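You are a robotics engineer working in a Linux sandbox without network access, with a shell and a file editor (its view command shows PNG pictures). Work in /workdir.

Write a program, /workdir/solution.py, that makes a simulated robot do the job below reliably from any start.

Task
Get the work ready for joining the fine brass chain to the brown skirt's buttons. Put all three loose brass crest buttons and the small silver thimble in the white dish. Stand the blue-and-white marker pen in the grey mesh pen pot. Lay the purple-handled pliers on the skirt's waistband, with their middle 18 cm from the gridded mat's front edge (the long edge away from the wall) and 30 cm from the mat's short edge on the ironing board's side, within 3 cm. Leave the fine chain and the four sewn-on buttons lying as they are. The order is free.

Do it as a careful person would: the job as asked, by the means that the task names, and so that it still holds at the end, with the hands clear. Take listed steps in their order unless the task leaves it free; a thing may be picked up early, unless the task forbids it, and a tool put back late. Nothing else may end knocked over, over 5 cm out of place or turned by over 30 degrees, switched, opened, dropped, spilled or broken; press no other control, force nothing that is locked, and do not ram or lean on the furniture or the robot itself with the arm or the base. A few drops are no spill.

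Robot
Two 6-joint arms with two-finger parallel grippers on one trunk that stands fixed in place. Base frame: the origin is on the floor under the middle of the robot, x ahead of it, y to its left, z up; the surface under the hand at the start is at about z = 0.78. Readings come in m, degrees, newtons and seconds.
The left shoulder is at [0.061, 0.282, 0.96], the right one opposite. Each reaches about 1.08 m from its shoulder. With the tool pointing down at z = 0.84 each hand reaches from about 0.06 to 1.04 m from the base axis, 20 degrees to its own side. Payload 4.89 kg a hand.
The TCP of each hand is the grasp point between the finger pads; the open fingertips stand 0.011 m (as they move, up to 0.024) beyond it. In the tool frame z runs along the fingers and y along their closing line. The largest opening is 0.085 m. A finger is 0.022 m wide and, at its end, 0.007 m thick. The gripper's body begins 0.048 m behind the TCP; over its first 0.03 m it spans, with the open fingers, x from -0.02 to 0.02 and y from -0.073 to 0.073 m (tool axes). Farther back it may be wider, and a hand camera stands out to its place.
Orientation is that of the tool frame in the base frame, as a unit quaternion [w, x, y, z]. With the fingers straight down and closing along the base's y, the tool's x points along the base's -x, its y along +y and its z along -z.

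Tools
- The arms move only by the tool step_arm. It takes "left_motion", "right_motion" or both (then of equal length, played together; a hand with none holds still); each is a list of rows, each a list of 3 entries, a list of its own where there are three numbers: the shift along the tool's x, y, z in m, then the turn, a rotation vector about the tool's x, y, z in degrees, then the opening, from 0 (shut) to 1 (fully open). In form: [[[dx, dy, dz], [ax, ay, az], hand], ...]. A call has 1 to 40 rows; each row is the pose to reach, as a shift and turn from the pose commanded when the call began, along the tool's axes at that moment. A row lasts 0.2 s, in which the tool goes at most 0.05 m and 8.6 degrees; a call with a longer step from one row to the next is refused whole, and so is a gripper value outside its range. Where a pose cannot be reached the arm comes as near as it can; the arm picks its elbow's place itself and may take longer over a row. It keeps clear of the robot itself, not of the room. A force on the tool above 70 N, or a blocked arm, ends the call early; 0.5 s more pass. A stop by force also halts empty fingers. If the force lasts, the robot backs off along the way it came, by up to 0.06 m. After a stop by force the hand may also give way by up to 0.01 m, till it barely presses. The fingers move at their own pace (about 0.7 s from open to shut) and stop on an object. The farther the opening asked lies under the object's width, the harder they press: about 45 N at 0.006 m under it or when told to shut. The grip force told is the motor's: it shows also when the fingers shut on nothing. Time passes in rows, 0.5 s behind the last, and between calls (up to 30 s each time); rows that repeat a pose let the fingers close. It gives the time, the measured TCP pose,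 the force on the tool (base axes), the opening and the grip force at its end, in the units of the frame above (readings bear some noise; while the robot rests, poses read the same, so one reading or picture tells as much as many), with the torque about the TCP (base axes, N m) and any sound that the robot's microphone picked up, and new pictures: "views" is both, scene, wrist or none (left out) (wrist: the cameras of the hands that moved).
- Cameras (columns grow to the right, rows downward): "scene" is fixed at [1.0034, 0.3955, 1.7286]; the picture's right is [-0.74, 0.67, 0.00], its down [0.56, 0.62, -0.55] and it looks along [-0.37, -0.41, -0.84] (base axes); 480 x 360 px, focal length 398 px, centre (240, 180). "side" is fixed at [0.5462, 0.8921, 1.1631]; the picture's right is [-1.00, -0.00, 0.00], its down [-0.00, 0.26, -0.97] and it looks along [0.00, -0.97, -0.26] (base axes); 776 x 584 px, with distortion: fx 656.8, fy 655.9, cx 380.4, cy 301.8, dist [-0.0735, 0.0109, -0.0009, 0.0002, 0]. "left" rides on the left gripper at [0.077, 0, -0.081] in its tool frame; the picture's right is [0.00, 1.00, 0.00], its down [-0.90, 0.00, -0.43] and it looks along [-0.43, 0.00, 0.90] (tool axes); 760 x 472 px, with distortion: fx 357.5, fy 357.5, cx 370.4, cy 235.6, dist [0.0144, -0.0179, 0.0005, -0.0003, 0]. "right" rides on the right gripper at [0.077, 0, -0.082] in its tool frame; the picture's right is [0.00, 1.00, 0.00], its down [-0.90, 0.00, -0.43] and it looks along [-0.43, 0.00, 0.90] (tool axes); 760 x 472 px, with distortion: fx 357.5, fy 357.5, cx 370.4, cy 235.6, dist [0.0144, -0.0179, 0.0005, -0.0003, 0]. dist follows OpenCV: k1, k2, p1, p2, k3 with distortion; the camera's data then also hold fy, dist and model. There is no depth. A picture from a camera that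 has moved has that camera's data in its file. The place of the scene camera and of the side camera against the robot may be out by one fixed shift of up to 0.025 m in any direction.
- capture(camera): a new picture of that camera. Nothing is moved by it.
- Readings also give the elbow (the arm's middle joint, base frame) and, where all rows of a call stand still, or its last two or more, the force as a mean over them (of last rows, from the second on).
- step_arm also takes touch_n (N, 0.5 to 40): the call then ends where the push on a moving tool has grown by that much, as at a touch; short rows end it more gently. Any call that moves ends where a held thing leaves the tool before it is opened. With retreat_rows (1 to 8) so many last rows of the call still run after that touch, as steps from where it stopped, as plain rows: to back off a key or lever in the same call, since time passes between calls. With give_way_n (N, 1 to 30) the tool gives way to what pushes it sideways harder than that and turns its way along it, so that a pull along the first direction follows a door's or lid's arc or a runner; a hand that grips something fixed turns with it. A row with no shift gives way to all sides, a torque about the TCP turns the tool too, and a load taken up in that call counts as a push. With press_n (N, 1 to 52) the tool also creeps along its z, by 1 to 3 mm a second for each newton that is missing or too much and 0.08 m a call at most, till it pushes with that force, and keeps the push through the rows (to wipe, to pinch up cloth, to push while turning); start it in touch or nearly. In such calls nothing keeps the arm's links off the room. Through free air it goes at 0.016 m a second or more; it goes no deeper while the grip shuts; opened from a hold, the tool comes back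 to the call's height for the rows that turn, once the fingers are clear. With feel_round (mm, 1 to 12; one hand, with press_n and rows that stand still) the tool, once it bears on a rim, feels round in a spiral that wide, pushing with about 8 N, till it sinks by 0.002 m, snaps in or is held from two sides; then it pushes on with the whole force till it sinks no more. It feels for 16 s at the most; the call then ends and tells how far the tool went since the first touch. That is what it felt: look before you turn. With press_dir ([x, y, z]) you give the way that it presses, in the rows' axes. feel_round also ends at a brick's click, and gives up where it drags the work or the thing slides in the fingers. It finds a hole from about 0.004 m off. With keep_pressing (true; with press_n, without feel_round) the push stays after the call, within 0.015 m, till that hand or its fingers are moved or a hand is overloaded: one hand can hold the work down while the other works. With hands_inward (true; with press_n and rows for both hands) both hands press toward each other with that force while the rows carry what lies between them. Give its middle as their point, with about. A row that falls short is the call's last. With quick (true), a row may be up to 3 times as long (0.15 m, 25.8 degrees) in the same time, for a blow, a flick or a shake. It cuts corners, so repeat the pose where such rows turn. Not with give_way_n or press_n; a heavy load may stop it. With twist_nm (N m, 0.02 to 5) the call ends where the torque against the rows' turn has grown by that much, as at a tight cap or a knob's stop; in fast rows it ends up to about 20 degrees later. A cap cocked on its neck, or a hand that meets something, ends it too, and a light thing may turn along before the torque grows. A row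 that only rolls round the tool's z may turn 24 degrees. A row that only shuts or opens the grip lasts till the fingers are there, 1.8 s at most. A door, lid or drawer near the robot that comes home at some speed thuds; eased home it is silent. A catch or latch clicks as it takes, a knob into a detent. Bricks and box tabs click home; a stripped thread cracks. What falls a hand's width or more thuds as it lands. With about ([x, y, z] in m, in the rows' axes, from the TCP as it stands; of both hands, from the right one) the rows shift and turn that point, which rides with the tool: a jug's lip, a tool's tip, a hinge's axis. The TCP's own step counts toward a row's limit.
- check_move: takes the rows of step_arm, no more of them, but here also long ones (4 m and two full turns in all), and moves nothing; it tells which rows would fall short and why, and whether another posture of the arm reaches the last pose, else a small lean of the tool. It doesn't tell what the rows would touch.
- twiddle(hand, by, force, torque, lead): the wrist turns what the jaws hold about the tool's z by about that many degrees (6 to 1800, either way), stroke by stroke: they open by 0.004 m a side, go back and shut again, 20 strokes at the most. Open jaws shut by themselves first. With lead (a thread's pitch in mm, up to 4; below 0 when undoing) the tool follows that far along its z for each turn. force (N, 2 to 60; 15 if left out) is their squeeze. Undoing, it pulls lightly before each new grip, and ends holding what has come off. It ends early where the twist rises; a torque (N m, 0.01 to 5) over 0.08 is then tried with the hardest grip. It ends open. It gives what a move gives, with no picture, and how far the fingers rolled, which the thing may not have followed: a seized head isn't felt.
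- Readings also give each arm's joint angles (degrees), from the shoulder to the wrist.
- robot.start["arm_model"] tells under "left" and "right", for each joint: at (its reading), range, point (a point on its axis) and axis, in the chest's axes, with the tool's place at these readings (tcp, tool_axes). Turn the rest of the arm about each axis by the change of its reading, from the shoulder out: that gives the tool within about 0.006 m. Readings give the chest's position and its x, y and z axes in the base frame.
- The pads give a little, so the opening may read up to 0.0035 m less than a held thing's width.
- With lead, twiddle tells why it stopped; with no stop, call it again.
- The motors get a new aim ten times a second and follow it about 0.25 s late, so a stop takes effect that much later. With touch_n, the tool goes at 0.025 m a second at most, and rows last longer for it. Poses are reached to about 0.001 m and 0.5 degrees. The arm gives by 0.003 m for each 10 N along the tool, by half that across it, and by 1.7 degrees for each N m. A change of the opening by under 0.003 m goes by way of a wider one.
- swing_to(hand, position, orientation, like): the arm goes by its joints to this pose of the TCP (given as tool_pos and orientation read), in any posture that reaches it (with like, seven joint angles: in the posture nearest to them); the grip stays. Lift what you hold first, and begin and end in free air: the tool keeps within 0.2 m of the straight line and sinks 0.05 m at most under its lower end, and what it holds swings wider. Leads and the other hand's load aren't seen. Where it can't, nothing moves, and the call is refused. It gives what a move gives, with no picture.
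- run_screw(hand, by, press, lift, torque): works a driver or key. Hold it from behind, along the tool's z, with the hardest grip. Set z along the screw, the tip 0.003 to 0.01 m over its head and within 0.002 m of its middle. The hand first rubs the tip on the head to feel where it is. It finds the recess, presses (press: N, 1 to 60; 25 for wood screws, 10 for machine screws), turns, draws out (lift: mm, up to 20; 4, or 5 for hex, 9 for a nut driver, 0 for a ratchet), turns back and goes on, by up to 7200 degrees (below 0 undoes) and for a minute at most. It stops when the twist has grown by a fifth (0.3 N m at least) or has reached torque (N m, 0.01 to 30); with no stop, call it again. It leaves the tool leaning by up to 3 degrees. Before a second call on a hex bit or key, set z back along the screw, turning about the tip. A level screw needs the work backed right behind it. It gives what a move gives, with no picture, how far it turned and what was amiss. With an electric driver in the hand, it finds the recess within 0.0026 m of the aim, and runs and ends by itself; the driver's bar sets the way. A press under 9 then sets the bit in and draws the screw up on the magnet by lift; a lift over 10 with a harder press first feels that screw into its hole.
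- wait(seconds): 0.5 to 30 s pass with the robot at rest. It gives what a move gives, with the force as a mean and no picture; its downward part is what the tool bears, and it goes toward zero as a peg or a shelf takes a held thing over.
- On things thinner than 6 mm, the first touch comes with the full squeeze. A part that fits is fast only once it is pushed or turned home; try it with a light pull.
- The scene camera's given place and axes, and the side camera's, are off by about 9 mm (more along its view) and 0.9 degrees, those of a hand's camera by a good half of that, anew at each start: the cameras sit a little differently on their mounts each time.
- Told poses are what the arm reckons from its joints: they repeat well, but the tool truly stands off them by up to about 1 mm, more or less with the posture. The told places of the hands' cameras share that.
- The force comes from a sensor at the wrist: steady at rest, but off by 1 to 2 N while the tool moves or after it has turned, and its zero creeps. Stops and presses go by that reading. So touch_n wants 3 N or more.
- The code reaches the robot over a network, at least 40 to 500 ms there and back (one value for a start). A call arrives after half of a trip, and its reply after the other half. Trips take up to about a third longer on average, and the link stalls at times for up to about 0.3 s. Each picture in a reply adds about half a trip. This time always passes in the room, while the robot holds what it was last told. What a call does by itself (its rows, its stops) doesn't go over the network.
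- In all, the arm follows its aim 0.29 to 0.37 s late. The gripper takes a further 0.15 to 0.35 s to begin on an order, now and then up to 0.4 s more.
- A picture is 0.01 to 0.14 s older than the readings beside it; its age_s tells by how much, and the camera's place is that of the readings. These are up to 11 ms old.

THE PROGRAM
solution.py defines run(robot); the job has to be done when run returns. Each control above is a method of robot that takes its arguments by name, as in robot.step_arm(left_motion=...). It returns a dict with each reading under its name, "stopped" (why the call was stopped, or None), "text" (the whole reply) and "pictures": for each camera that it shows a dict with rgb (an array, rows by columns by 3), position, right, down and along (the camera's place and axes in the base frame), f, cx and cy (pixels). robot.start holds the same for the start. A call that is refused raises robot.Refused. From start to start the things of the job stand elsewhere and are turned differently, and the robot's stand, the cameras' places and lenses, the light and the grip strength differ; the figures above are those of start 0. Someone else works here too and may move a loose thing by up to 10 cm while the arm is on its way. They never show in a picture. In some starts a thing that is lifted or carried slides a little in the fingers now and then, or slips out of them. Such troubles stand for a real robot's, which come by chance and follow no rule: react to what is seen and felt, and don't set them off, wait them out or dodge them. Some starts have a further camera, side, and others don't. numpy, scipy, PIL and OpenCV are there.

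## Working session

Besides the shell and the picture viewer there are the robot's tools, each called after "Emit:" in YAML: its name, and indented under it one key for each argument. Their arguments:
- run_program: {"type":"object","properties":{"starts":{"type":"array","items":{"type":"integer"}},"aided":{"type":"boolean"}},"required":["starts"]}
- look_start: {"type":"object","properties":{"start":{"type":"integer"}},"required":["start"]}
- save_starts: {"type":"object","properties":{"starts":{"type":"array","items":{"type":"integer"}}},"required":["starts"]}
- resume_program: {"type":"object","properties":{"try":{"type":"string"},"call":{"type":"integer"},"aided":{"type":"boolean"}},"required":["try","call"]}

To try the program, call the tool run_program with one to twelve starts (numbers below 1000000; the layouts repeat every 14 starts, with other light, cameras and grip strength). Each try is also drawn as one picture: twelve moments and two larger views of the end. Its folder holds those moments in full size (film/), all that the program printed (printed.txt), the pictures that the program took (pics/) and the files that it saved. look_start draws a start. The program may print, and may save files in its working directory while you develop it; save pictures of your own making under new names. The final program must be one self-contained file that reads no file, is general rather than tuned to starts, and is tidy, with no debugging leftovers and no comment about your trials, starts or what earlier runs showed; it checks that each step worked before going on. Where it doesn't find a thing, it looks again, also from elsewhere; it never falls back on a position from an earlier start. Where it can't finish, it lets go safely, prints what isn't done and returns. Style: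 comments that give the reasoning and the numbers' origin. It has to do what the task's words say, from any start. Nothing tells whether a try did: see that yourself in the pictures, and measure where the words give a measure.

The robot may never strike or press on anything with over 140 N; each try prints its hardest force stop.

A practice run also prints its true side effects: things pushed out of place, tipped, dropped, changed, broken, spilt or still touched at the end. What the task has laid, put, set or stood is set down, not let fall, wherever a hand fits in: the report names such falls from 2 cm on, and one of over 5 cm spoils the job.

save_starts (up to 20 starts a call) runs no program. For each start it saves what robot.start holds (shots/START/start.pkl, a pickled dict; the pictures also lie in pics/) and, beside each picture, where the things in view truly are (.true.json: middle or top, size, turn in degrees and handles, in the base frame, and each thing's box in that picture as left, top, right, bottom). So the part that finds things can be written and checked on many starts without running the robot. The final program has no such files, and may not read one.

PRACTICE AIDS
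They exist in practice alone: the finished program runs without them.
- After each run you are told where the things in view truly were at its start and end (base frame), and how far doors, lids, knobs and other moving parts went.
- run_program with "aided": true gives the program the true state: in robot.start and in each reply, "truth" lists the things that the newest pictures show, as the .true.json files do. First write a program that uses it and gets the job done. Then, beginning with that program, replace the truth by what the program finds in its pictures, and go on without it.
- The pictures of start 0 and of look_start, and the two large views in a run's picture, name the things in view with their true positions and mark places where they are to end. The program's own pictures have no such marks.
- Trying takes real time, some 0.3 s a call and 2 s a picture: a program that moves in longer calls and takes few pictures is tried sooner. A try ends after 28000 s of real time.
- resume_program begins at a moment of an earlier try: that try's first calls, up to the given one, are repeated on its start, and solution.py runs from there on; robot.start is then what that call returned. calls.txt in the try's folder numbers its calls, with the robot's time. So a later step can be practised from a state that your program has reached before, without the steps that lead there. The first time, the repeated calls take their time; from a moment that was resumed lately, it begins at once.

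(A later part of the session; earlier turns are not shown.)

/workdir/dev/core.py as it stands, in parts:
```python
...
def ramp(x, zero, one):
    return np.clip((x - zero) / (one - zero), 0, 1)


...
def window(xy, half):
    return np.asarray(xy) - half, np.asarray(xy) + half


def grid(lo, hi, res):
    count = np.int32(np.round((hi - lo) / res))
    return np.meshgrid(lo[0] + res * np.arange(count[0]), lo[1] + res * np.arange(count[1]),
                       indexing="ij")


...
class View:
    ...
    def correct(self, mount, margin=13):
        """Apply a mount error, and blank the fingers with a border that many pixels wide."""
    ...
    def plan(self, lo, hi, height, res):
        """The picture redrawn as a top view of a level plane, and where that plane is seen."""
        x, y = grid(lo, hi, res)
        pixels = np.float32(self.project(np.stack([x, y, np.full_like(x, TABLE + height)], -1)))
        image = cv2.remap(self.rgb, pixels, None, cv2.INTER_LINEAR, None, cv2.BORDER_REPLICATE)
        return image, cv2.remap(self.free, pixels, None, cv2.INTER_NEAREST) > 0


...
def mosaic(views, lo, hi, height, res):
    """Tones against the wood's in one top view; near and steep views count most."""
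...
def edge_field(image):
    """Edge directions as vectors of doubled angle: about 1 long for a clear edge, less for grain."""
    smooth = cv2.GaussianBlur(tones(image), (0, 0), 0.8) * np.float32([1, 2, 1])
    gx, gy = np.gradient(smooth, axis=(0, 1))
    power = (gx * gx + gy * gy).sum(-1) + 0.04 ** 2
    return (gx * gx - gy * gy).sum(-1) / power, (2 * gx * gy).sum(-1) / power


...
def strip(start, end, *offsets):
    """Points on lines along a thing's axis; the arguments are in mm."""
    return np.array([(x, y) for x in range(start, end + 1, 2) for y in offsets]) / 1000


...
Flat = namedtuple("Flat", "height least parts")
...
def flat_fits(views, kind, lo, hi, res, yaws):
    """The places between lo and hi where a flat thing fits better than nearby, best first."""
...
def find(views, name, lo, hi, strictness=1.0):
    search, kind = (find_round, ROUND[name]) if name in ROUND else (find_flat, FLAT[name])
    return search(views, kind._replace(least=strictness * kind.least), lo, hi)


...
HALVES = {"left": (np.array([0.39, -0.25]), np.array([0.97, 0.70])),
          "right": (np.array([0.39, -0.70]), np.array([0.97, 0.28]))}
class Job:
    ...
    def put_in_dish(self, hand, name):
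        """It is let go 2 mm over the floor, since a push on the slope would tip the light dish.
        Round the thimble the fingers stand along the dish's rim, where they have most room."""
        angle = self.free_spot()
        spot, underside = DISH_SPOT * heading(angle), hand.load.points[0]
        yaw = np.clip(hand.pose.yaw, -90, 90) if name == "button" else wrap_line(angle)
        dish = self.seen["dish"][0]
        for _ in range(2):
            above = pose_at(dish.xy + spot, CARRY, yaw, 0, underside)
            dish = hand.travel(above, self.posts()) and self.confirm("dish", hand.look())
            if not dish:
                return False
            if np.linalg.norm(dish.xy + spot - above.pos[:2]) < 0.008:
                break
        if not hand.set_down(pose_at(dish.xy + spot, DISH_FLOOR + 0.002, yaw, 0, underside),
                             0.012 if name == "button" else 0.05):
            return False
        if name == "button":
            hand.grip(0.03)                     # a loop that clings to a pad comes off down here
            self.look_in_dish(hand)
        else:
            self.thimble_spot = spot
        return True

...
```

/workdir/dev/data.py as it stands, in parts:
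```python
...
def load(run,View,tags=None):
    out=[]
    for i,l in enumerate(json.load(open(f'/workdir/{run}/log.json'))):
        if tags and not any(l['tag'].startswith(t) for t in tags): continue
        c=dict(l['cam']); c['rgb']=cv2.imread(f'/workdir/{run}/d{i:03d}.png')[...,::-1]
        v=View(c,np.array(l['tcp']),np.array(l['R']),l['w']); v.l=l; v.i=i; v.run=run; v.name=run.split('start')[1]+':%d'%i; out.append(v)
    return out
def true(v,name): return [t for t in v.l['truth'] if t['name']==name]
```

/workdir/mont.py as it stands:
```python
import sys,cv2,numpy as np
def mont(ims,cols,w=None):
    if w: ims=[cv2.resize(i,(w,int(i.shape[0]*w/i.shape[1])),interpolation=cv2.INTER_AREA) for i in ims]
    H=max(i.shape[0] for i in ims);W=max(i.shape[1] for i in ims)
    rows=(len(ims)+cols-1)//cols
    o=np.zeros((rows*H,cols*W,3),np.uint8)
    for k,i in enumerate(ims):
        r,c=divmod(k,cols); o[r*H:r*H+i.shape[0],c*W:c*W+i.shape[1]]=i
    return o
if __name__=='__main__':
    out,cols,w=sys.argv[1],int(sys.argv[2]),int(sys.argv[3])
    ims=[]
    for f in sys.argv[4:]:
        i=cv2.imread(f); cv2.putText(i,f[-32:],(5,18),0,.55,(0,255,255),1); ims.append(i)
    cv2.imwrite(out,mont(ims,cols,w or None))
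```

View /workdir/v/a.png

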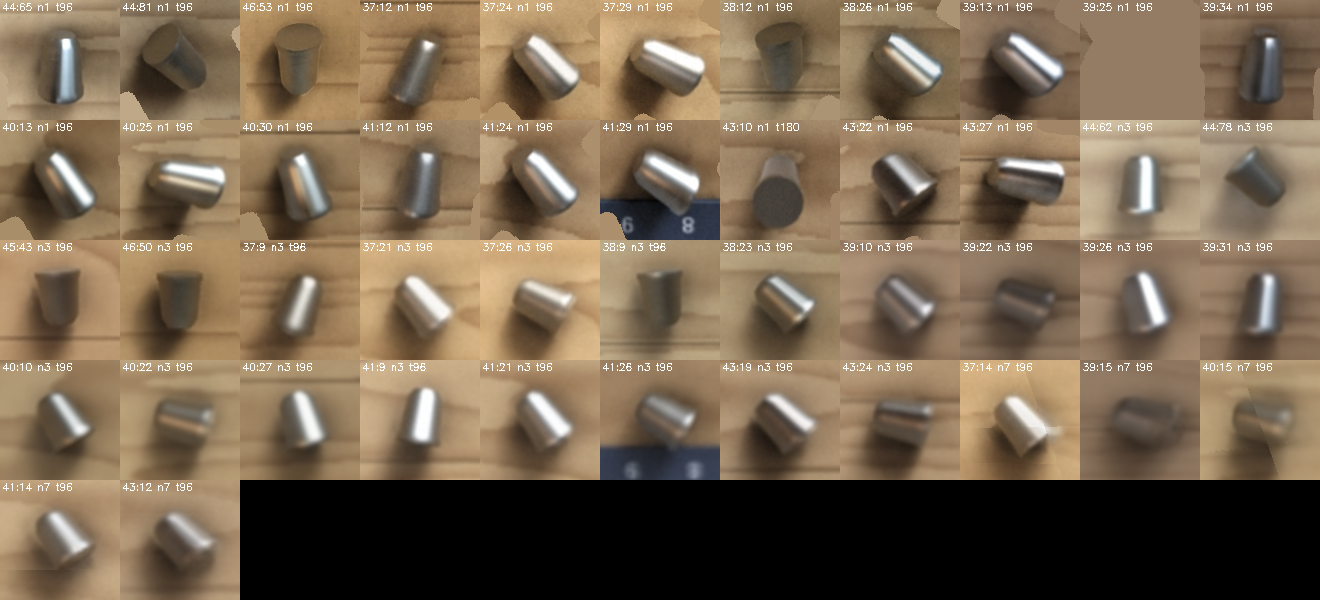

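```bash
cd /workdir && cat > dev/t_tip3.py <<'E'
import sys; sys.path[:0]=['dev','.']
import core; from core import *; from data import *
G=pickle.load(open('/tmp/tip.pkl','rb'))
P0=core.paints
inner=strip(-8,8,-5,-2,2,5); ring=np.r_[strip(-14,14,-14,14),strip(16,18,-8,0,8),strip(-18,-16,-8,0,8)]
def others(g):
    P=[]
    for v in g:
        for t in v.l['truth']:
            r={'white dish':.06,'pen pot':.07,'fabric marker':.08,'chain-nose pliers':.07,'spare crest button':.014}.get(t['name'])
            if r: P.append((np.array(t['centre'][:2]),r))
    return P
def test(tag,grey,parts):
    core.paints=lambda c: {'grey':grey(c),'pale':ramp(c[...,0],-.25,-.4)}
    K=Flat(.007,.12,parts); TS={1:[],3:[],7:[]}; FS=[]; E=[]
    for key,n,c,tilt,g in G:
        if g[0].name=='39:25' and n==1: continue
        lo,hi={1:window(c,.016),3:window(c,.15),7:HALVES['left']}[n]; lo=np.maximum(lo,[.39,-1])
        S=flat_fits(g,K,lo,hi,.002,range(0,180,15)); O=others(g)
        t=[s for s in S if np.linalg.norm(s.xy-c)<.009]
        if tilt>45: TS[n].append(t[0].score if t else 0); E+=[np.linalg.norm(s.xy-c) for s in t[:1]]
        f=[s for s in S if np.linalg.norm(s.xy-c)>.02 and all(np.linalg.norm(s.xy-p)>r for p,r in O)]
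        if f: FS.append((round(float(f[0].score),2),g[0].name,f[0].xy.round(2).tolist()))
    print(tag,*['n%d %s'%(n,np.sort(TS[n])[:4].round(2)) for n in TS],'err %.1f'%(max(E)*1e3),'\n   false',sorted(FS)[::-1][:7])
test('now',lambda c:ramp(c[...,0],-.04,-.24),[('grey',inner,1),('grey',ring,-1.5)])
test('soft',lambda c:ramp(c[...,0],0,-.14),[('grey',inner,1),('grey',ring,-1.0)])
test('lin',lambda c:ramp(c[...,0],.1,-.25),[('grey',inner,1.75),('grey',ring,-1.75),('pale',ring,-1)])
test('lin+light',lambda c:ramp(c[...,0]+.15*np.minimum(c[...,2],0),.1,-.25),[('grey',inner,1.75),('grey',ring,-1.75),('pale',ring,-1)])
E
time python dev/t_tip3.py
```

```text
now n1 [0.27 0.44 0.45 0.51] n3 [0.36 0.49 0.5  0.52] n7 [0.44 0.53 0.74 0.85] err 8.5 
   false [(0.85, '37:0', [0.91, 0.41]), (0.84, '37:14', [0.91, 0.41]), (0.83, '44:0', [0.91, 0.41]), (0.8, '41:14', [0.9, 0.45]), (0.8, '41:0', [0.9, 0.45]), (0.77, '45:0', [0.9, 0.45]), (0.7, '43:12', [0.91, 0.46])]
soft n1 [0.52 0.64 0.64 0.77] n3 [0.45 0.53 0.6  0.67] n7 [0.56 0.78 0.82 0.83] err 8.2 
   false [(0.86, '44:0', [0.91, 0.41]), (0.84, '37:14', [0.91, 0.41]), (0.84, '37:0', [0.91, 0.41]), (0.81, '45:0', [0.9, 0.45]), (0.81, '41:14', [0.91, 0.46]), (0.8, '41:0', [0.91, 0.46]), (0.74, '40:15', [0.86, 0.36])]
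lin n1 [0.72 0.79 0.9  1.07] n3 [0.59 0.59 0.6  0.65] n7 [0.57 0.71 0.94 1.11] err 8.2 
   false [(1.32, '44:0', [0.91, 0.41]), (1.15, '41:0', [0.9, 0.45]), (1.14, '41:14', [0.9, 0.45]), (1.13, '40:15', [0.81, 0.65]), (1.13, '40:0', [0.81, 0.65]), (1.13, '37:0', [0.91, 0.41]), (1.12, '45:0', [0.91, 0.45])]
lin+light n1 [0.65 0.85 1.02 1.04] n3 [0.66 0.71 0.73 0.8 ] n7 [0.6  0.83 0.9  1.04] err 8.2 
   false [(1.13, '38:0', [0.48, -0.24]), (1.12, '41:0', [0.96, -0.21]), (1.1, '44:9', [0.45, 0.59]), (1.09, '46:0', [0.91, -0.22]), (1.08, '41:14', [0.96, -0.21]), (1.07, '44:0', [0.4, 0.66]), (1.0, '40:15', [0.81, 0.65])]
real	0m13.610s
user	0m11.900s
sys	0m2.410s
```

```bash
cd /workdir && sed -i 's/lo=np.maximum(lo,\[.39,-1\])/sh=true(g[0],"gathered skirt") or [t for v in G for w in v[4] if v[0][0]==key[0] for t in true(w,"gathered skirt")]; fx=sh[0]["centre"][0]-.992+.725; lo=np.maximum(lo,[fx-.325,-1]); hi=np.minimum(hi,[fx+.005,1])/; s/print(tag,/print(tag,np.sort(E)[-5:].round(4),/' dev/t_tip3.py && python dev/t_tip3.py; python - <<'E'
import sys; sys.path[:0]=['dev','.']
from core import *; from data import *
for r in ('runs/025_start37','runs/025_start38'):
    V=load(r,View); m=next(v for v in V if v.l['mount'])
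    for v in V[:7]: v.correct(np.array(m.l['mount']))
    ims=[V[i].plan(np.array([.25,-.1]),np.array([.8,.7]),0,.002)[0] for i in (1,2)]
    im=np.ascontiguousarray(np.hstack(ims)[...,::-1])
    for x in (.3,.35,.4,.45): cv2.line(im,(0,int((x-.25)/.002)),(20,int((x-.25)/.002)),(0,0,255)); cv2.putText(im,str(x),(22,int((x-.25)/.002)+4),0,.4,(0,0,255))
    cv2.imwrite('v/%s.png'%r[-2:],im)
E
python mont.py v/a.png 1 0 v/37.png v/38.png
```

```text
Traceback (most recent call last):
  File "/workdir/dev/t_tip3.py", line 25, in <module>
    test('now',lambda c:ramp(c[...,0],-.04,-.24),[('grey',inner,1),('grey',ring,-1.5)])
    ~~~~^^^^^^^^^^^^^^^^^^^^^^^^^^^^^^^^^^^^^^^^^^^^^^^^^^^^^^^^^^^^^^^^^^^^^^^^^^^^^^^
  File "/workdir/dev/t_tip3.py", line 19, in test
    S=flat_fits(g,K,lo,hi,.002,range(0,180,15)); O=others(g)
  File "/workdir/dev/core.py", line 408, in flat_fits
    scores.append(sum(cv2.matchTemplate(maps[paint], stencil, cv2.TM_CCORR)
                  ~~~^^^^^^^^^^^^^^^^^^^^^^^^^^^^^^^^^^^^^^^^^^^^^^^^^^^^^^
  File "/workdir/dev/core.py", line 408, in <genexpr>
    scores.append(sum(cv2.matchTemplate(maps[paint], stencil, cv2.TM_CCORR)
                      ~~~~~~~~~~~~~~~~~^^^^^^^^^^^^^^^^^^^^^^^^^^^^^^^^^^^^
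cv2.error: OpenCV(4.12.0) /io/opencv/modules/imgproc/src/templmatch.cpp:1179: error: (-215:Assertion failed) _img.size().height <= _templ.size().height && _img.size().width <= _templ.size().width in function 'matchTemplate'
```

```bash
cd /workdir && sed -i 's/; lo=np.maximum(lo,\[fx-.325,-1\]); hi=np.minimum(hi,\[fx+.005,1\])//; s/f=\[s for s in S if np/f=[s for s in S if fx-.325<s.xy[0]<fx+.005 and np/' dev/t_tip3.py && python dev/t_tip3.py
```

```text
now [0.0082 0.0082 0.0082 0.0082 0.0085] n1 [0.27 0.44 0.45 0.51] n3 [0.36 0.49 0.5  0.52] n7 [0.44 0.53 0.74 0.85] err 8.5 
   false [(0.52, '40:15', [0.4, 0.34]), (0.5, '46:0', [0.46, 0.68]), (0.5, '38:0', [0.48, -0.24]), (0.48, '40:0', [0.4, 0.34]), (0.46, '44:0', [0.45, 0.27]), (0.45, '44:9', [0.52, 0.55]), (0.45, '41:14', [0.45, 0.36])]
soft [0.0063 0.0063 0.0072 0.0072 0.0082] n1 [0.52 0.64 0.64 0.77] n3 [0.45 0.53 0.6  0.67] n7 [0.56 0.78 0.82 0.83] err 8.2 
   false [(0.69, '44:0', [0.44, 0.09]), (0.68, '38:0', [0.48, -0.24]), (0.66, '44:9', [0.45, 0.58]), (0.66, '40:15', [0.4, 0.34]), (0.65, '46:0', [0.46, 0.68]), (0.65, '44:70', [0.46, 0.5]), (0.64, '46:50', [0.45, 0.15])]
lin [0.0063 0.0072 0.0072 0.0082 0.0082] n1 [0.72 0.79 0.9  1.07] n3 [0.57 0.59 0.6  0.65] n7 [0.57 0.71 0.94 1.11] err 8.2 
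   false [(1.05, '38:0', [0.48, -0.24]), (1.0, '46:0', [0.45, 0.68]), (0.87, '37:14', [0.45, 0.68]), (0.83, '37:0', [0.45, 0.68]), (0.81, '44:9', [0.45, 0.58]), (0.79, '39:22', [0.41, 0.4]), (0.78, '44:70', [0.46, 0.5])]
lin+light [0.0063 0.0072 0.0072 0.008  0.0082] n1 [0.65 0.85 1.02 1.04] n3 [0.66 0.71 0.73 0.8 ] n7 [0.6  0.83 0.9  1.04] err 8.2 
   false [(1.13, '38:0', [0.48, -0.24]), (1.06, '44:9', [0.45, 0.58]), (0.87, '43:24', [0.43, 0.23]), (0.87, '37:14', [0.45, 0.68]), (0.83, '40:15', [0.67, 0.69]), (0.83, '37:0', [0.45, 0.68]), (0.82, '39:15', [0.67, 0.7])]
```

View /workdir/v/a.png

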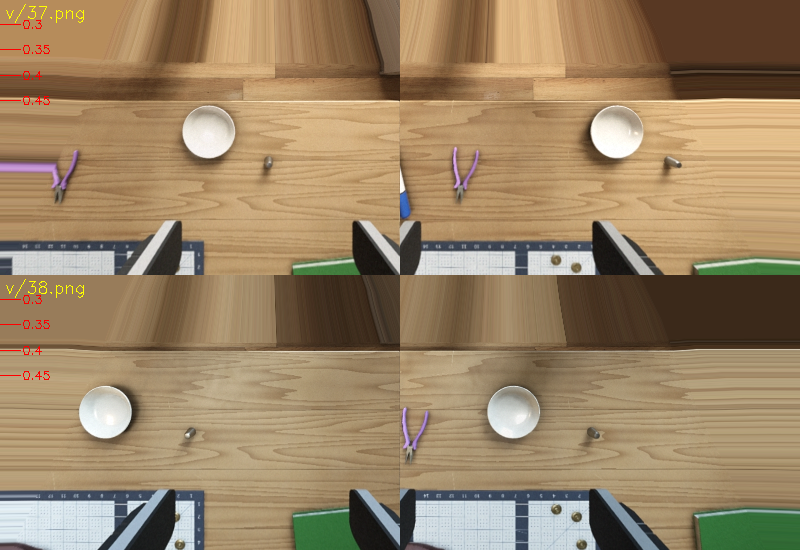

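```bash
cd /workdir && sed -i 's/fx-.325<s.xy\[0\]<fx+.005/fx-.26<s.xy[0]<fx+.005 and -.15<s.xy[1]<.66/' dev/t_tip3.py && cat >> dev/t_tip3.py <<'E'
test('soft2',lambda c:ramp(c[...,0],.03,-.17),[('grey',inner,1.2),('grey',ring,-1.2)])
ring2=np.r_[strip(-12,12,-12,12),strip(14,16,-6,0,6),strip(-16,-14,-6,0,6)]
test('soft3',lambda c:ramp(c[...,0],.03,-.17),[('grey',inner,1.2),('grey',ring2,-1.2)])
test('soft4',lambda c:ramp(c[...,0]+.1*np.minimum(c[...,2],0),.0,-.2),[('grey',inner,1.2),('grey',ring2,-1.2)])
E
python dev/t_tip3.py
```

```text
now [0.0082 0.0082 0.0082 0.0082 0.0085] n1 [0.27 0.44 0.45 0.51] n3 [0.36 0.49 0.5  0.52] n7 [0.44 0.53 0.74 0.85] err 8.5 
   false [(0.45, '44:9', [0.52, 0.55]), (0.24, '37:21', [0.52, 0.46]), (0.23, '37:14', [0.47, 0.53]), (0.22, '37:0', [0.47, 0.53]), (0.2, '46:0', [0.52, 0.46]), (0.2, '41:21', [0.5, 0.46]), (0.19, '45:0', [0.5, 0.46])]
soft [0.0063 0.0063 0.0072 0.0072 0.0082] n1 [0.52 0.64 0.64 0.77] n3 [0.45 0.53 0.6  0.67] n7 [0.56 0.78 0.82 0.83] err 8.2 
   false [(0.52, '37:21', [0.52, 0.46]), (0.48, '37:14', [0.52, 0.46]), (0.47, '37:0', [0.52, 0.47]), (0.46, '44:9', [0.52, 0.56]), (0.45, '45:9', [0.54, 0.59]), (0.45, '44:62', [0.47, 0.54]), (0.44, '40:0', [0.68, -0.1])]
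lin [0.0063 0.0072 0.0072 0.0082 0.0082] n1 [0.72 0.79 0.9  1.07] n3 [0.57 0.59 0.6  0.65] n7 [0.57 0.71 0.94 1.11] err 8.2 
   false [(0.7, '44:9', [0.46, 0.4]), (0.53, '45:9', [0.54, 0.59]), (0.44, '37:9', [0.62, 0.29]), (0.43, '40:0', [0.47, 0.64]), (0.41, '44:78', [0.47, 0.42]), (0.4, '43:19', [0.62, 0.34]), (0.39, '40:15', [0.47, 0.64])]
lin+light [0.0063 0.0072 0.0072 0.008  0.0082] n1 [0.65 0.85 1.02 1.04] n3 [0.66 0.71 0.73 0.8 ] n7 [0.6  0.83 0.9  1.04] err 8.2 
   false [(0.7, '44:9', [0.46, 0.4]), (0.53, '45:9', [0.54, 0.59]), (0.42, '37:9', [0.62, 0.29]), (0.41, '40:0', [0.47, 0.64]), (0.39, '44:78', [0.47, 0.42]), (0.39, '43:19', [0.62, 0.34]), (0.39, '37:14', [0.52, 0.47])]
soft2 [0.0063 0.0063 0.0063 0.0072 0.0082] n1 [0.59 0.75 0.79 0.86] n3 [0.48 0.59 0.62 0.65] n7 [0.57 0.81 0.82 0.91] err 8.2 
   false [(0.53, '44:62', [0.47, 0.53]), (0.52, '44:9', [0.52, 0.56]), (0.52, '40:15', [0.68, -0.14]), (0.52, '40:0', [0.68, -0.14]), (0.51, '41:21', [0.73, 0.26]), (0.47, '37:14', [0.52, 0.47]), (0.47, '37:0', [0.52, 0.47])]
soft3 [0.0063 0.0063 0.0063 0.0063 0.0063] n1 [0.6  0.76 0.79 0.88] n3 [0.54 0.58 0.59 0.66] n7 [0.59 0.77 0.78 0.88] err 6.3 
   false [(0.62, '41:21', [0.73, 0.35]), (0.49, '45:43', [0.62, 0.35]), (0.48, '40:15', [0.68, -0.1]), (0.47, '44:9', [0.52, 0.56]), (0.45, '37:0', [0.52, 0.47]), (0.44, '45:9', [0.54, 0.59]), (0.43, '37:14', [0.52, 0.47])]
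soft4 [0.0063 0.0063 0.0063 0.0085 0.0089] n1 [0.72 0.76 0.82 0.93] n3 [0.58 0.62 0.72 0.74] n7 [0.62 0.82 0.83 0.97] err 8.9 
   false [(0.66, '41:21', [0.73, 0.35]), (0.52, '44:9', [0.52, 0.55]), (0.48, '40:15', [0.68, -0.14]), (0.47, '40:0', [0.68, -0.14]), (0.43, '46:0', [0.52, 0.47]), (0.41, '37:21', [0.52, 0.46]), (0.39, '37:0', [0.52, 0.46])]
```

```bash
cd /workdir && cat > dev/t_in.py <<'E'
import sys; sys.path[:0]=['dev','.']
from core import *; from data import *; from mont import mont
if not os.path.exists('/tmp/in.pkl'):
    D=[]
    for r in sorted(glob.glob('runs/02[2345]_start*')):
        for v in load(r,View,['look_in_dish']):
            v.correct(np.array(v.l['mount'])); v.wood=np.float32(v.l['wood'])
            c=find([v],'dish',*window(true(v,'white dish')[0]['centre'][:2],.02))[0].xy
            T=[t for t in true(v,'thimble') if np.linalg.norm(t['centre'][:2]-c)<.04]
            nb=sum(np.linalg.norm(t['centre'][:2]-c)<.04 for t in true(v,'spare crest button'))
            B=[s.xy-c for s in find([v],'button',*window(c,.045),.7) if np.linalg.norm(s.xy-c)<.045]
            D.append((v,c,T,nb,B))
    pickle.dump(D,open('/tmp/in.pkl','wb'))
D=pickle.load(open('/tmp/in.pkl','rb')); print(len(D),'count wrong',[(v.name,nb,len(B)) for v,c,T,nb,B in D if nb!=len(B)])
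x,y=grid(*window((0,0),.04),.001)
def show(tag,fn):
    S=[(float(fn(*d)),bool(d[2]),d[0].name) for d in D]
    print(tag,'\n  with',[(round(s,2),n) for s,t,n in sorted(S) if t][:5],'\n  without',[(round(s,2),n) for s,t,n in sorted(S)[::-1] if not t][:5])
def bare_(v,c,B,r=.0135):
    col,seen=mosaic([v],*window(c,.04),.010,.001); b=seen&(np.hypot(x,y)<.036)
    for q in B: b&=np.hypot(x-q[0],y-q[1])>r
    return col,b
def now(v,c,T,nb,B):
    col,b=bare_(v,c,B); rough=np.hypot(*edge_field(v.plan(*window(c,.04),.010,.001)[0]))>.6
    return cv2.boxFilter(np.float32(b&rough&(col[...,1]<.015)),-1,(19,19)).max()
def up(v,c,T,nb,B):
    f=[s for s in find([v],'thimble',*window(c,.035),.3) if all(np.linalg.norm(s.xy-c-q)>.012 for q in B)]; return f[0].score if f else 0
def grad(th,box=19,r=.0135):
    def fn(v,c,T,nb,B):
        col,b=bare_(v,c,B,r); g=np.hypot(*np.gradient(cv2.GaussianBlur(col[...,2],(0,0),.7)))
        return cv2.boxFilter(np.float32(b&(g>th)&(col[...,1]<.015)),-1,(box,box)).max()
    return fn
def dog(s1,s2,r=.0135):
    def fn(v,c,T,nb,B):
        col,b=bare_(v,c,B,r); L=col[...,2]; g=abs(cv2.GaussianBlur(L,(0,0),s1)-cv2.GaussianBlur(L,(0,0),s2))
        return 10*cv2.boxFilter(np.float32(b*np.minimum(g,.06)*(col[...,1]<.015)),-1,(17,17)).max()
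    return fn
if __name__=='__main__':
    show('now',now); show('up',up); show('g.1',grad(.1)); show('g.15',grad(.15)); show('dog',dog(.6,1.2)); show('dog15',dog(.6,1.2,.015))
    S=sorted([(now(*d),i) for i,d in enumerate(D) if not d[2]])[::-1][:10]+sorted([(dog(.6,1.2)(*d),i) for i,d in enumerate(D) if d[2]])[:14]
    cv2.imwrite('v/a.png',mont([cv2.putText(np.ascontiguousarray(D[i][0].plan(*window(D[i][1],.04),.01,.0005)[0][...,::-1]),D[i][0].name,(2,10),0,.4,(255,0,0)) for _,i in S],8))
E
python dev/t_in.py
```

```text
128 count wrong [('44:44', np.int64(3), 2), ('44:52', np.int64(3), 2), ('44:60', np.int64(3), 2), ('44:103', np.int64(3), 2)]
now 
  with [(0.66, '36:29'), (0.66, '36:37'), (0.68, '49:47'), (0.68, '38:38'), (0.68, '40:38')] 
  without [(0.49, '46:69'), (0.47, '46:21'), (0.45, '46:47'), (0.44, '46:48'), (0.43, '49:21')]
up 
  with [(0.31, '40:33'), (0.32, '43:30'), (0.34, '47:51'), (0.36, '37:32'), (0.36, '41:32')] 
  without [(0.45, '44:60'), (0.43, '44:52'), (0.41, '46:69'), (0.39, '45:40'), (0.37, '46:21')]
g.1 
  with [(0.29, '36:37'), (0.3, '36:29'), (0.32, '36:38'), (0.34, '47:51'), (0.34, '20:46')] 
  without [(0.18, '44:30'), (0.17, '44:60'), (0.16, '44:52'), (0.15, '38:26'), (0.13, '45:46')]
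g.15 
  with [(0.08, '41:33'), (0.08, '41:42'), (0.09, '41:41'), (0.09, '36:37'), (0.09, '39:30')] 
  without [(0.07, '43:26'), (0.06, '46:69'), (0.06, '45:46'), (0.06, '44:21'), (0.05, '46:48')]
dog 
  with [(0.24, '36:29'), (0.24, '36:38'), (0.24, '36:37'), (0.25, '41:41'), (0.25, '41:42')] 
  without [(0.15, '42:21'), (0.14, '44:30'), (0.13, '47:38'), (0.13, '47:17'), (0.12, '44:60')]
dog15 
  with [(0.22, '36:38'), (0.22, '36:29'), (0.23, '36:37'), (0.24, '41:42'), (0.24, '40:38')] 
  without [(0.14, '42:21'), (0.13, '47:17'), (0.12, '44:60'), (0.12, '44:52'), (0.12, '44:44')]
```

```bash
cd /workdir; cat mk.sh; wc -l dev/core.py; sed -n 1,420p dev/core.py
```

```text
#!/bin/sh
cd /workdir && cat dev/core.py dev/wrap.py "$@" > solution.py && python -m py_compile solution.py && wc -l solution.py
1103 dev/core.py
"""Get the skirt's work table ready: buttons and thimble into the dish, pliers onto the
waistband, marker into the pen pot.

Everything is found with the two hand cameras. Each thing is looked at again from close by
just before it is gripped, its hold is checked by the fingers' opening, and the result is
checked in a new picture. A thing that was moved or has slipped is searched for and taken anew.
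The left hand works on the left half of the table (buttons, thimble), the right hand on the
right half (pliers, marker). Lengths are in metres and angles in degrees; "height" is above
the table. The sizes of the things are measured from top views of them.
"""
import itertools
from collections import namedtuple

import cv2
import numpy as np
from scipy.optimize import least_squares
from scipy.spatial.transform import Rotation

TABLE = 0.78            # from the robot's description; every grip feels for the exact surface
MAT_THICK = 0.002
MAX_OPEN = 0.085
FROM_FRONT, FROM_SIDE = 0.18, 0.30      # the pliers' place on the mat, from the task
BUTTONS = 3

Pose = namedtuple("Pose", "pos yaw lean")
Spot = namedtuple("Spot", "xy yaw score")


# ---------------------------------------------------------------- geometry

def heading(angle):
    return np.array([np.cos(np.radians(angle)), np.sin(np.radians(angle))])


def wrap(angle):
    return (angle + 180) % 360 - 180


def wrap_line(angle):
    """The same for a line, which has no front or back: between -90 and 90."""
    return wrap(2 * angle) / 2


def ramp(x, zero, one):
    return np.clip((x - zero) / (one - zero), 0, 1)


def vertex(before, peak, after):
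    """Where a parabola through three samples peaks, in samples from the middle one."""
    return np.clip(0.5 * (before - after) / min(before - 2 * peak + after, -1e-9), -0.5, 0.5)


def tool_axes(yaw, lean):
    """Fingers down, the camera looking along yaw; a lean above 0 tips the fingers toward it."""
    return (Rotation.from_euler("z", yaw, degrees=True).as_matrix() @ np.diag([-1.0, 1.0, -1.0])
            @ Rotation.from_euler("y", lean, degrees=True).as_matrix())


def pose_at(xy, height, yaw, lean=0, point=(0, 0, 0)):
    """The pose that brings a point of the tool frame to xy at that height."""
    return Pose(np.array([*xy, TABLE + height]) - tool_axes(yaw, lean) @ point, yaw, lean)


def raised(pose, rise):
    return pose._replace(pos=pose.pos + [0, 0, rise])


def blend(a, b, share):
    return Pose(*(x + share * (y - x) for x, y in zip(a, b)))


def apart(a, b):
    return np.linalg.norm(b.pos - a.pos) > 0.002 or np.hypot(b.yaw - a.yaw, b.lean - a.lean) > 1


def window(xy, half):
    return np.asarray(xy) - half, np.asarray(xy) + half


def grid(lo, hi, res):
    count = np.int32(np.round((hi - lo) / res))
    return np.meshgrid(lo[0] + res * np.arange(count[0]), lo[1] + res * np.arange(count[1]),
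                       indexing="ij")


def peaks(score, least, res):
    """The inner cells of a map that beat all within 12 mm (no two things are nearer), best first."""
    size = 2 * int(0.012 / res) + 1
    peak = (score > least) & (score == cv2.dilate(score, np.ones((size, size))))
    return sorted(np.argwhere(peak[1:-1, 1:-1]) + 1, key=lambda cell: -score[tuple(cell)])


def tip_reach(opening):
    """The fingertips swing outward as they close: 0.011 beyond the TCP open, 0.024 shut."""
    return np.interp(opening, [0.025, 0.038, 0.051, 0.068, 0.085],
                     [0.024, 0.0226, 0.0205, 0.0166, 0.011])


def finger_boxes(opening):
    """Boxes (two corners, tool frame) round each finger's tip, shank, knuckle and links."""
    tip, gap = tip_reach(opening), opening / 2
    finger = [((-0.011, gap, tip - 0.008), (0.011, gap + 0.0075, tip)),
              ((-0.011, gap, tip - 0.040), (0.011, gap + 0.014, tip - 0.008)),
              ((-0.019, gap, tip - 0.058), (0.019, gap + 0.030, tip - 0.040)),
              ((-0.019, 0.010, -0.095), (0.019, 0.073, tip - 0.058))]
    return [np.array(box) * [1, side, 1] for box in finger for side in (1, -1)]


def hand_points(opening):
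    """Points at most 8 mm apart that fill the fingers, the gripper's body and the camera."""
    boxes = finger_boxes(opening) + [((-0.052, -0.038, -0.13), (0.04, 0.038, -0.08)),
                                     ((0.04, -0.02, -0.12), (0.10, 0.02, -0.08))]
    return np.array([p for box in boxes for p in itertools.product(
        *(np.linspace(a, b, int(abs(b - a) / 0.008) + 2) for a, b in zip(*box)))])


def clearance(pose, points, posts):
    """The least gap between tool points and upright cylinders (x, y, radius, height)."""
    world = pose.pos + points @ tool_axes(pose.yaw, pose.lean).T
    gap = 1.0
    for x, y, radius, height in posts:
        beside = np.hypot(world[:, 0] - x, world[:, 1] - y) - radius
        gap = min(gap, np.maximum(beside, world[:, 2] - TABLE - height).min())
    return gap


# ---------------------------------------------------------------- pictures

def tones(image):
    """Log colour as (warm, green, light): the first two hardly change with shade or exposure."""
    r, g, b = np.moveaxis(np.log(np.float32(image) + 8), -1, 0)
    return np.stack([r - b, g - (r + b) / 2, (r + g + b) / 3], -1)


class View:
    """One picture of a hand camera, with the pose and opening of the hand that took it."""

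    def __init__(self, picture, tcp, tool, opening):
        self.rgb = np.ascontiguousarray(picture["rgb"])
        self.told_pos = np.array(picture["position"], float)
        self.told_axes = np.array([picture[k] for k in ("right", "down", "along")], float).T
        self.focal = np.array([picture["f"], picture.get("fy", picture["f"])])
        self.centre = np.array([picture["cx"], picture["cy"]])
        self.dist = picture.get("dist", np.zeros(5))
        self.fingers = [tcp + np.array(list(itertools.product(*box.T))).clip(-0.07) @ tool.T
                        for box in finger_boxes(opening)]
        self.wood = np.zeros(3, np.float32)
        self.correct(np.zeros(6), margin=40)

    def camera(self, mount):
        """The camera's place and axes, given its mount's error (shift and turn, its own axes)."""
        return (self.told_pos + self.told_axes @ mount[:3],
                self.told_axes @ Rotation.from_rotvec(mount[3:]).as_matrix())

    def correct(self, mount, margin=13):
        """Apply a mount error, and blank the fingers with a border that many pixels wide."""
        self.pos, self.axes = self.camera(mount)
        self.free = np.ones(self.rgb.shape[:2], np.uint8)
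        for corners in self.fingers:
            hull = cv2.convexHull(np.int32(self.project(corners)))
            cv2.fillConvexPoly(self.free, hull, 0)
            cv2.polylines(self.free, [hull], True, 0, margin)

    def project(self, points):
        local = (points - self.pos) @ self.axes
        depth = np.maximum(local[..., 2], 1e-3)
        x, y = local[..., 0] / depth, local[..., 1] / depth
        k1, k2, p1, p2, k3 = self.dist
        r = np.minimum(x * x + y * y, 2.0)      # the lens formula holds only inside the picture
        gain = 1 + r * (k1 + r * (k2 + r * k3))
        bent = [x * gain + 2 * p1 * x * y + p2 * (r + 2 * x * x),
                y * gain + 2 * p2 * x * y + p1 * (r + 2 * y * y)]
        return np.stack(bent, -1) * self.focal + self.centre

    def plan(self, lo, hi, height, res):
        """The picture redrawn as a top view of a level plane, and where that plane is seen."""
        x, y = grid(lo, hi, res)
        pixels = np.float32(self.project(np.stack([x, y, np.full_like(x, TABLE + height)], -1)))
        image = cv2.remap(self.rgb, pixels, None, cv2.INTER_LINEAR, None, cv2.BORDER_REPLICATE)
        return image, cv2.remap(self.free, pixels, None, cv2.INTER_NEAREST) > 0


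def same_points(a, b, lo, hi, reach):
    """Patches of grain and print found in both views, at most reach mm apart.

    Gives their rays in each camera's axes, and their heights (mat or bare wood, by colour).
    """
    res, half = 0.001, 16
    wide = half + reach
    (image, seen), (other, seen_too) = a.plan(lo, hi, 0, res), b.plan(lo, hi, 0, res)
    grain, grain_too = (cv2.GaussianBlur(light, (0, 0), 0.8) - cv2.GaussianBlur(light, (0, 0), 5)
                        for light in (tones(image)[..., 2], tones(other)[..., 2]))
    shared = cv2.erode(np.uint8(seen & seen_too), np.ones((2 * wide + 1,) * 2), borderValue=0)
    corners = cv2.goodFeaturesToTrack(grain, 120, 0.002, 14, mask=shared, blockSize=15)
    found = []
    for col, row in np.int32([] if corners is None else corners[:, 0]):
        patch = np.s_[row - half:row + half + 1, col - half:col + half + 1]
        around = np.s_[row - wide:row + wide + 1, col - wide:col + wide + 1]
        fit = cv2.matchTemplate(grain_too[around], grain[patch], cv2.TM_CCOEFF_NORMED)
        i, j = np.unravel_index(fit.argmax(), fit.shape)
        if fit[i, j] > 0.7 and 0 < i < 2 * reach and 0 < j < 2 * reach:
            red, _, blue = image[patch].mean((0, 1))
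            found.append([row, col, row + i - reach + vertex(*fit[i - 1:i + 2, j]),
                          col + j - reach + vertex(*fit[i, j - 1:j + 2]),
                          MAT_THICK * (blue > 0.8 * red)])
    found = np.reshape(found, (-1, 5))
    rays = [(np.c_[lo + cells * res, np.full(len(found), TABLE)] - view.pos) @ view.axes
            for view, cells in ((a, found[:, :2]), (b, found[:, 2:4]))]
    return *rays, found[:, 4]


def calibrate(views, lo, hi):
    """The mount error that makes one camera's views of the table agree with each other.

    The camera sits some 5 mm and 0.5 degrees off its told place, too much for a button. The
    first pass allows for all of that; the second is narrow enough to rule out the next grid line.
    """
    mount, expected = np.zeros(6), np.repeat([0.005, 0.01], 3)

    def landing(view, rays, heights, error):
        pos, axes = view.camera(error)
        rays = rays @ axes.T
        return pos[:2] + rays[:, :2] * ((TABLE + heights - pos[2]) / rays[:, 2])[:, None]

    def gaps(error, pairs):
        misses = [landing(a, rays, heights, error) - landing(b, others, heights, error)
                  for a, b, rays, others, heights in pairs]
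        return np.r_[np.concatenate(misses).ravel(), 0.0003 * error / expected]

    for reach in (18, 4):
        pairs = [(a, b, *same_points(a, b, lo, hi, reach))
                 for a, b in itertools.combinations(views, 2)]
        for scale in (0.003, 0.001, 0.0004):    # ever harder on matches that aren't on the table
            mount = least_squares(gaps, mount, args=(pairs,), loss="cauchy", f_scale=scale,
                                  x_scale=0.01).x
        for view in views:
            view.correct(mount)
    return mount


def wood_tone(views):
    """Bare wood fills most of the table's front strip; all colours are judged against it."""
    plans = [view.plan(np.array([0.45, -0.6]), np.array([0.70, 0.6]), 0, 0.005) for view in views]
    return np.median(np.concatenate([tones(image[seen]) for image, seen in plans]), 0)


def mosaic(views, lo, hi, height, res):
    """Tones against the wood's in one top view; near and steep views count most."""
    x, y = grid(lo, hi, res)
    total = weight = 0
    for view in views:
        image, seen = view.plan(lo, hi, height, res)
        above = view.pos[2] - TABLE - height
        far = (x - view.pos[0]) ** 2 + (y - view.pos[1]) ** 2 + above ** 2
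        share = np.float32(seen * above ** 2 / far ** 3)[..., None]
        total, weight = total + share * (tones(image) - view.wood), weight + share
    return total / np.maximum(weight, 1e-9), weight[..., 0] > 0


# ---------------------------------------------------------------- finding round things

# rings: (height, radius, the part of it that shows as an edge), which make up the outline.
# bands: (height, inner radius, outer radius, range of warm, range of green), colours that must
# hold. Against the wood, neutral white or grey is about -0.45 warm and -0.04 green, the mat's
# navy -0.8 and -0.09, brass 0 and +0.05, the skirt -0.25 and -0.19.
# In a single view a low wide rim looks like a high narrow one, so dish and pot want two views.
Round = namedtuple("Round", "res least views rings bands")
ROUND = {
    # Its back shows rings within rings. The second band keeps out the buttons sewn to the skirt.
    "button": Round(0.001, 0.28, 1,
                    [(0.0035, r, "all") for r in (0.0105, 0.010, 0.0085, 0.006, 0.004)],
                    [(0.003, 0, 0.008, (-0.28, 0.4), (0.015, 0.10)),
                     (0.003, 0.014, 0.020, (-1.5, 0.5), (-0.125, 0.2))]),
    # A cone that mirrors its surroundings, so it may be anything from grey to the wood's colour.
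    "thimble": Round(0.001, 0.44, 1,
                     [(0.022, 0.0047, "all"), (0.001, 0.0088, "near"), (0.006, 0.008, "sides"),
                      (0.011, 0.0074, "sides"), (0.016, 0.0066, "sides")],
                     [(0.011, 0, 0.005, (-0.54, 0.08), (-0.065, 0.012))]),
    "dish": Round(0.002, 0.5, 2, [(0.0195, 0.0497, "all")],
                  [(0.016, 0.034, 0.045, (-0.62, -0.2), (-0.12, 0.03))]),
    "pot": Round(0.002, 0.45, 2,
                 [(0.097, 0.040, "all"), (0.097, 0.037, "all"), (0.003, 0.0405, "near"),
                  (0.030, 0.040, "sides"), (0.065, 0.040, "sides")],
                 [(0.097, 0.035, 0.040, (-0.72, -0.12), (-0.12, 0.03))]),
}


def edge_field(image):
    """Edge directions as vectors of doubled angle: about 1 long for a clear edge, less for grain."""
    smooth = cv2.GaussianBlur(tones(image), (0, 0), 0.8) * np.float32([1, 2, 1])
    gx, gy = np.gradient(smooth, axis=(0, 1))
    power = (gx * gx + gy * gy).sum(-1) + 0.04 ** 2
    return (gx * gx - gy * gy).sum(-1) / power, (2 * gx * gy).sum(-1) / power


def outline_fit(view, rings, lo, hi, res):
    """For every place: how well the edges follow an outline there, and how much of it is seen."""
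    pad = int(max(radius for _, radius, _ in rings) / res) + 3
    x, y = grid(lo, hi, res)
    away = np.arctan2(y - view.pos[1], x - view.pos[0])
    fields, fit, seen, whole = {}, 0, 0, 0
    for height in {height for height, _, _ in rings}:
        image, free = view.plan(lo - pad * res, hi + pad * res, height, res)
        fields[height] = np.float32(np.dstack([*edge_field(image), free]) * free[..., None])
    for angle in range(0, 360, 15):
        facing = np.cos(away - np.radians(angle))
        shown = {"all": np.float32(1), "near": np.float32(facing < 0.3),
                 "sides": np.float32(abs(facing) < 0.27)}
        for height, radius, part in rings:
            down, across = -pad - radius * heading(angle) / res
            field = cv2.warpAffine(fields[height], np.array([[1, 0, across], [0, 1, down]]),
                                   x.shape[::-1])
            fit = fit + shown[part] * (field[..., :2] @ np.float32(heading(2 * angle)))
            seen, whole = seen + shown[part] * field[..., 2], whole + shown[part]
    return fit / whole, seen / whole


def band_holds(views, xy, band):
    height, inner, outer, warm, green = band
    res = outer / 12
    colour, seen = mosaic(views, *window(xy, outer), height, res)
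    x, y = grid(*window((0, 0), outer), res)
    inside = seen & (np.hypot(x, y) >= inner) & (np.hypot(x, y) <= outer)
    if not inside.any():
        return False
    mean = colour[inside].mean(0)
    return warm[0] < mean[0] < warm[1] and green[0] < mean[1] < green[1]


def find_round(views, kind, lo, hi):
    """The places between lo and hi where a round thing of that kind shows, best first."""
    fit, seen = np.sum([outline_fit(view, kind.rings, lo, hi, kind.res) for view in views], 0)
    # In a single, close view the fingers may hide half of the outline.
    score = np.float32(fit / np.maximum(seen, kind.views if len(views) > 1 else 0.55))
    spots = []
    for i, j in peaks(score, kind.least, kind.res):
        cell = [i + vertex(*score[i - 1:i + 2, j]), j + vertex(*score[i, j - 1:j + 2])]
        xy = lo + kind.res * np.array(cell)
        if all(band_holds(views, xy, band) for band in kind.bands):
            spots.append(Spot(xy, 0.0, score[i, j]))
    return spots


def loop_direction(view, xy):
    """The way the 4 mm wire loop on a button's back runs: across the slopes of light on it."""
    half, res = 0.006, 0.0002
    light = tones(view.plan(*window(xy, half), 0.0062, res)[0])[..., 2]
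    gx, gy = np.gradient(cv2.GaussianBlur(light, (0, 0), 0.8))
    weight = np.exp(-0.5 * (np.hypot(*grid(*window((0, 0), half), res)) / 0.0012) ** 2)
    return wrap_line(np.angle((weight * (gx + 1j * gy) ** 2).sum(), deg=True) / 2 + 90)


# ---------------------------------------------------------------- finding flat things

def strip(start, end, *offsets):
    """Points on lines along a thing's axis; the arguments are in mm."""
    return np.array([(x, y) for x in range(start, end + 1, 2) for y in offsets]) / 1000


def handles(offset, end=0):
    """Points offset mm outside the middle lines of the pliers' handles, from the pivot back."""
    x = np.arange(-76, end + 1, 2)
    y = np.interp(x, [-77, -65, -50, -40, -30, -20, -10, 0],
                  [21.5, 22.7, 21, 18.5, 14.5, 9.5, 6.5, 11]) + offset
    return np.r_[np.c_[x, y], np.c_[x, -y]] / 1000


def paints(colour):
    """How far each place has the marker's blue and white, the handles' purple, a metal's grey."""
    warm, green, _ = np.moveaxis(colour, -1, 0)
    return {"blue": ramp(warm, -0.75, -1.25),
            "white": ramp(warm, -0.15, -0.35) * ramp(warm, -0.95, -0.7) * ramp(green, -0.25, -0.15),
            "purple": ramp(green, -0.20, -0.33) * ramp(warm, -0.25, -0.40),
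            "grey": ramp(warm, -0.04, -0.24)}


# parts: (paint, points, weight); a weight below 0 marks where that paint must not be.
Flat = namedtuple("Flat", "height least parts")
FLAT = {
    # 135 mm long, x from its middle toward the 48 mm cap; the other end is blue for 8 mm.
    "marker": Flat(0.009, 0.6, [
        ("blue", strip(22, 66, -7, -3, 3, 7), 0.5),
        ("blue", np.r_[strip(22, 66, -15, 15), strip(72, 78, -6, 0, 6), strip(8, 16, -4, 4)], -0.7),
        ("white", strip(-56, 14, -6, -2, 2, 6), 0.35), ("white", strip(-56, 14, -13, 13), -0.15),
        ("blue", strip(-66, -62, -4, 0, 4), 0.15), ("blue", strip(-56, 6, -4, 4), -0.3)]),
    # x from the pivot toward the nose; a spring holds the handles at this spread.
    "pliers": Flat(0.005, 0.55, [("purple", np.r_[handles(-1), handles(1)], 1.0),
                                 ("purple", np.r_[handles(8), handles(-8, -24)], -1.0)]),
    # On its side the thimble is a grey patch of 22 by 15 mm with bare wood all round.
    "tipped thimble": Flat(0.007, 0.5, [
        ("grey", strip(-8, 8, -5, -2, 2, 5), 1.0),
        ("grey", np.r_[strip(-14, 14, -14, 14), strip(16, 18, -8, 0, 8),
                       strip(-18, -16, -8, 0, 8)], -1.5)]),
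}


def flat_fits(views, kind, lo, hi, res, yaws):
    """The places between lo and hi where a flat thing fits better than nearby, best first."""
    pad = int(0.085 / res)                      # no part lies farther from a thing's origin
    colour, seen = mosaic(views, lo - pad * res, hi + pad * res, kind.height, res)
    maps = {paint: np.float32(share * seen) for paint, share in paints(colour).items()}
    scores = []
    for yaw in yaws:
        stencils = {paint: np.zeros((2 * pad + 1,) * 2, np.float32) for paint, _, _ in kind.parts}
        for paint, points, weight in kind.parts:
            cells = np.round(points @ [heading(yaw), heading(yaw + 90)] / res) + pad
            np.add.at(stencils[paint], tuple(np.int32(cells).T), weight / len(points))
        scores.append(sum(cv2.matchTemplate(maps[paint], stencil, cv2.TM_CCORR)
                          for paint, stencil in stencils.items()))
    score, best = np.max(scores, 0), np.argmax(scores, 0)
    return [Spot(lo + res * np.array([i, j]), wrap(yaws[best[i, j]]), score[i, j])
            for i, j in peaks(score, 0.8 * kind.least, res)]


def find_flat(views, kind, lo, hi):
    """The places between lo and hi where a flat thing of that kind shows, best first."""
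    spots = []
    for rough in flat_fits(views, kind, lo, hi, 0.002, range(0, 360, 6))[:8]:
        spots += flat_fits(views, kind, *window(rough.xy, 0.008), 0.001,
                           rough.yaw + np.arange(-6, 7))[:1]
```

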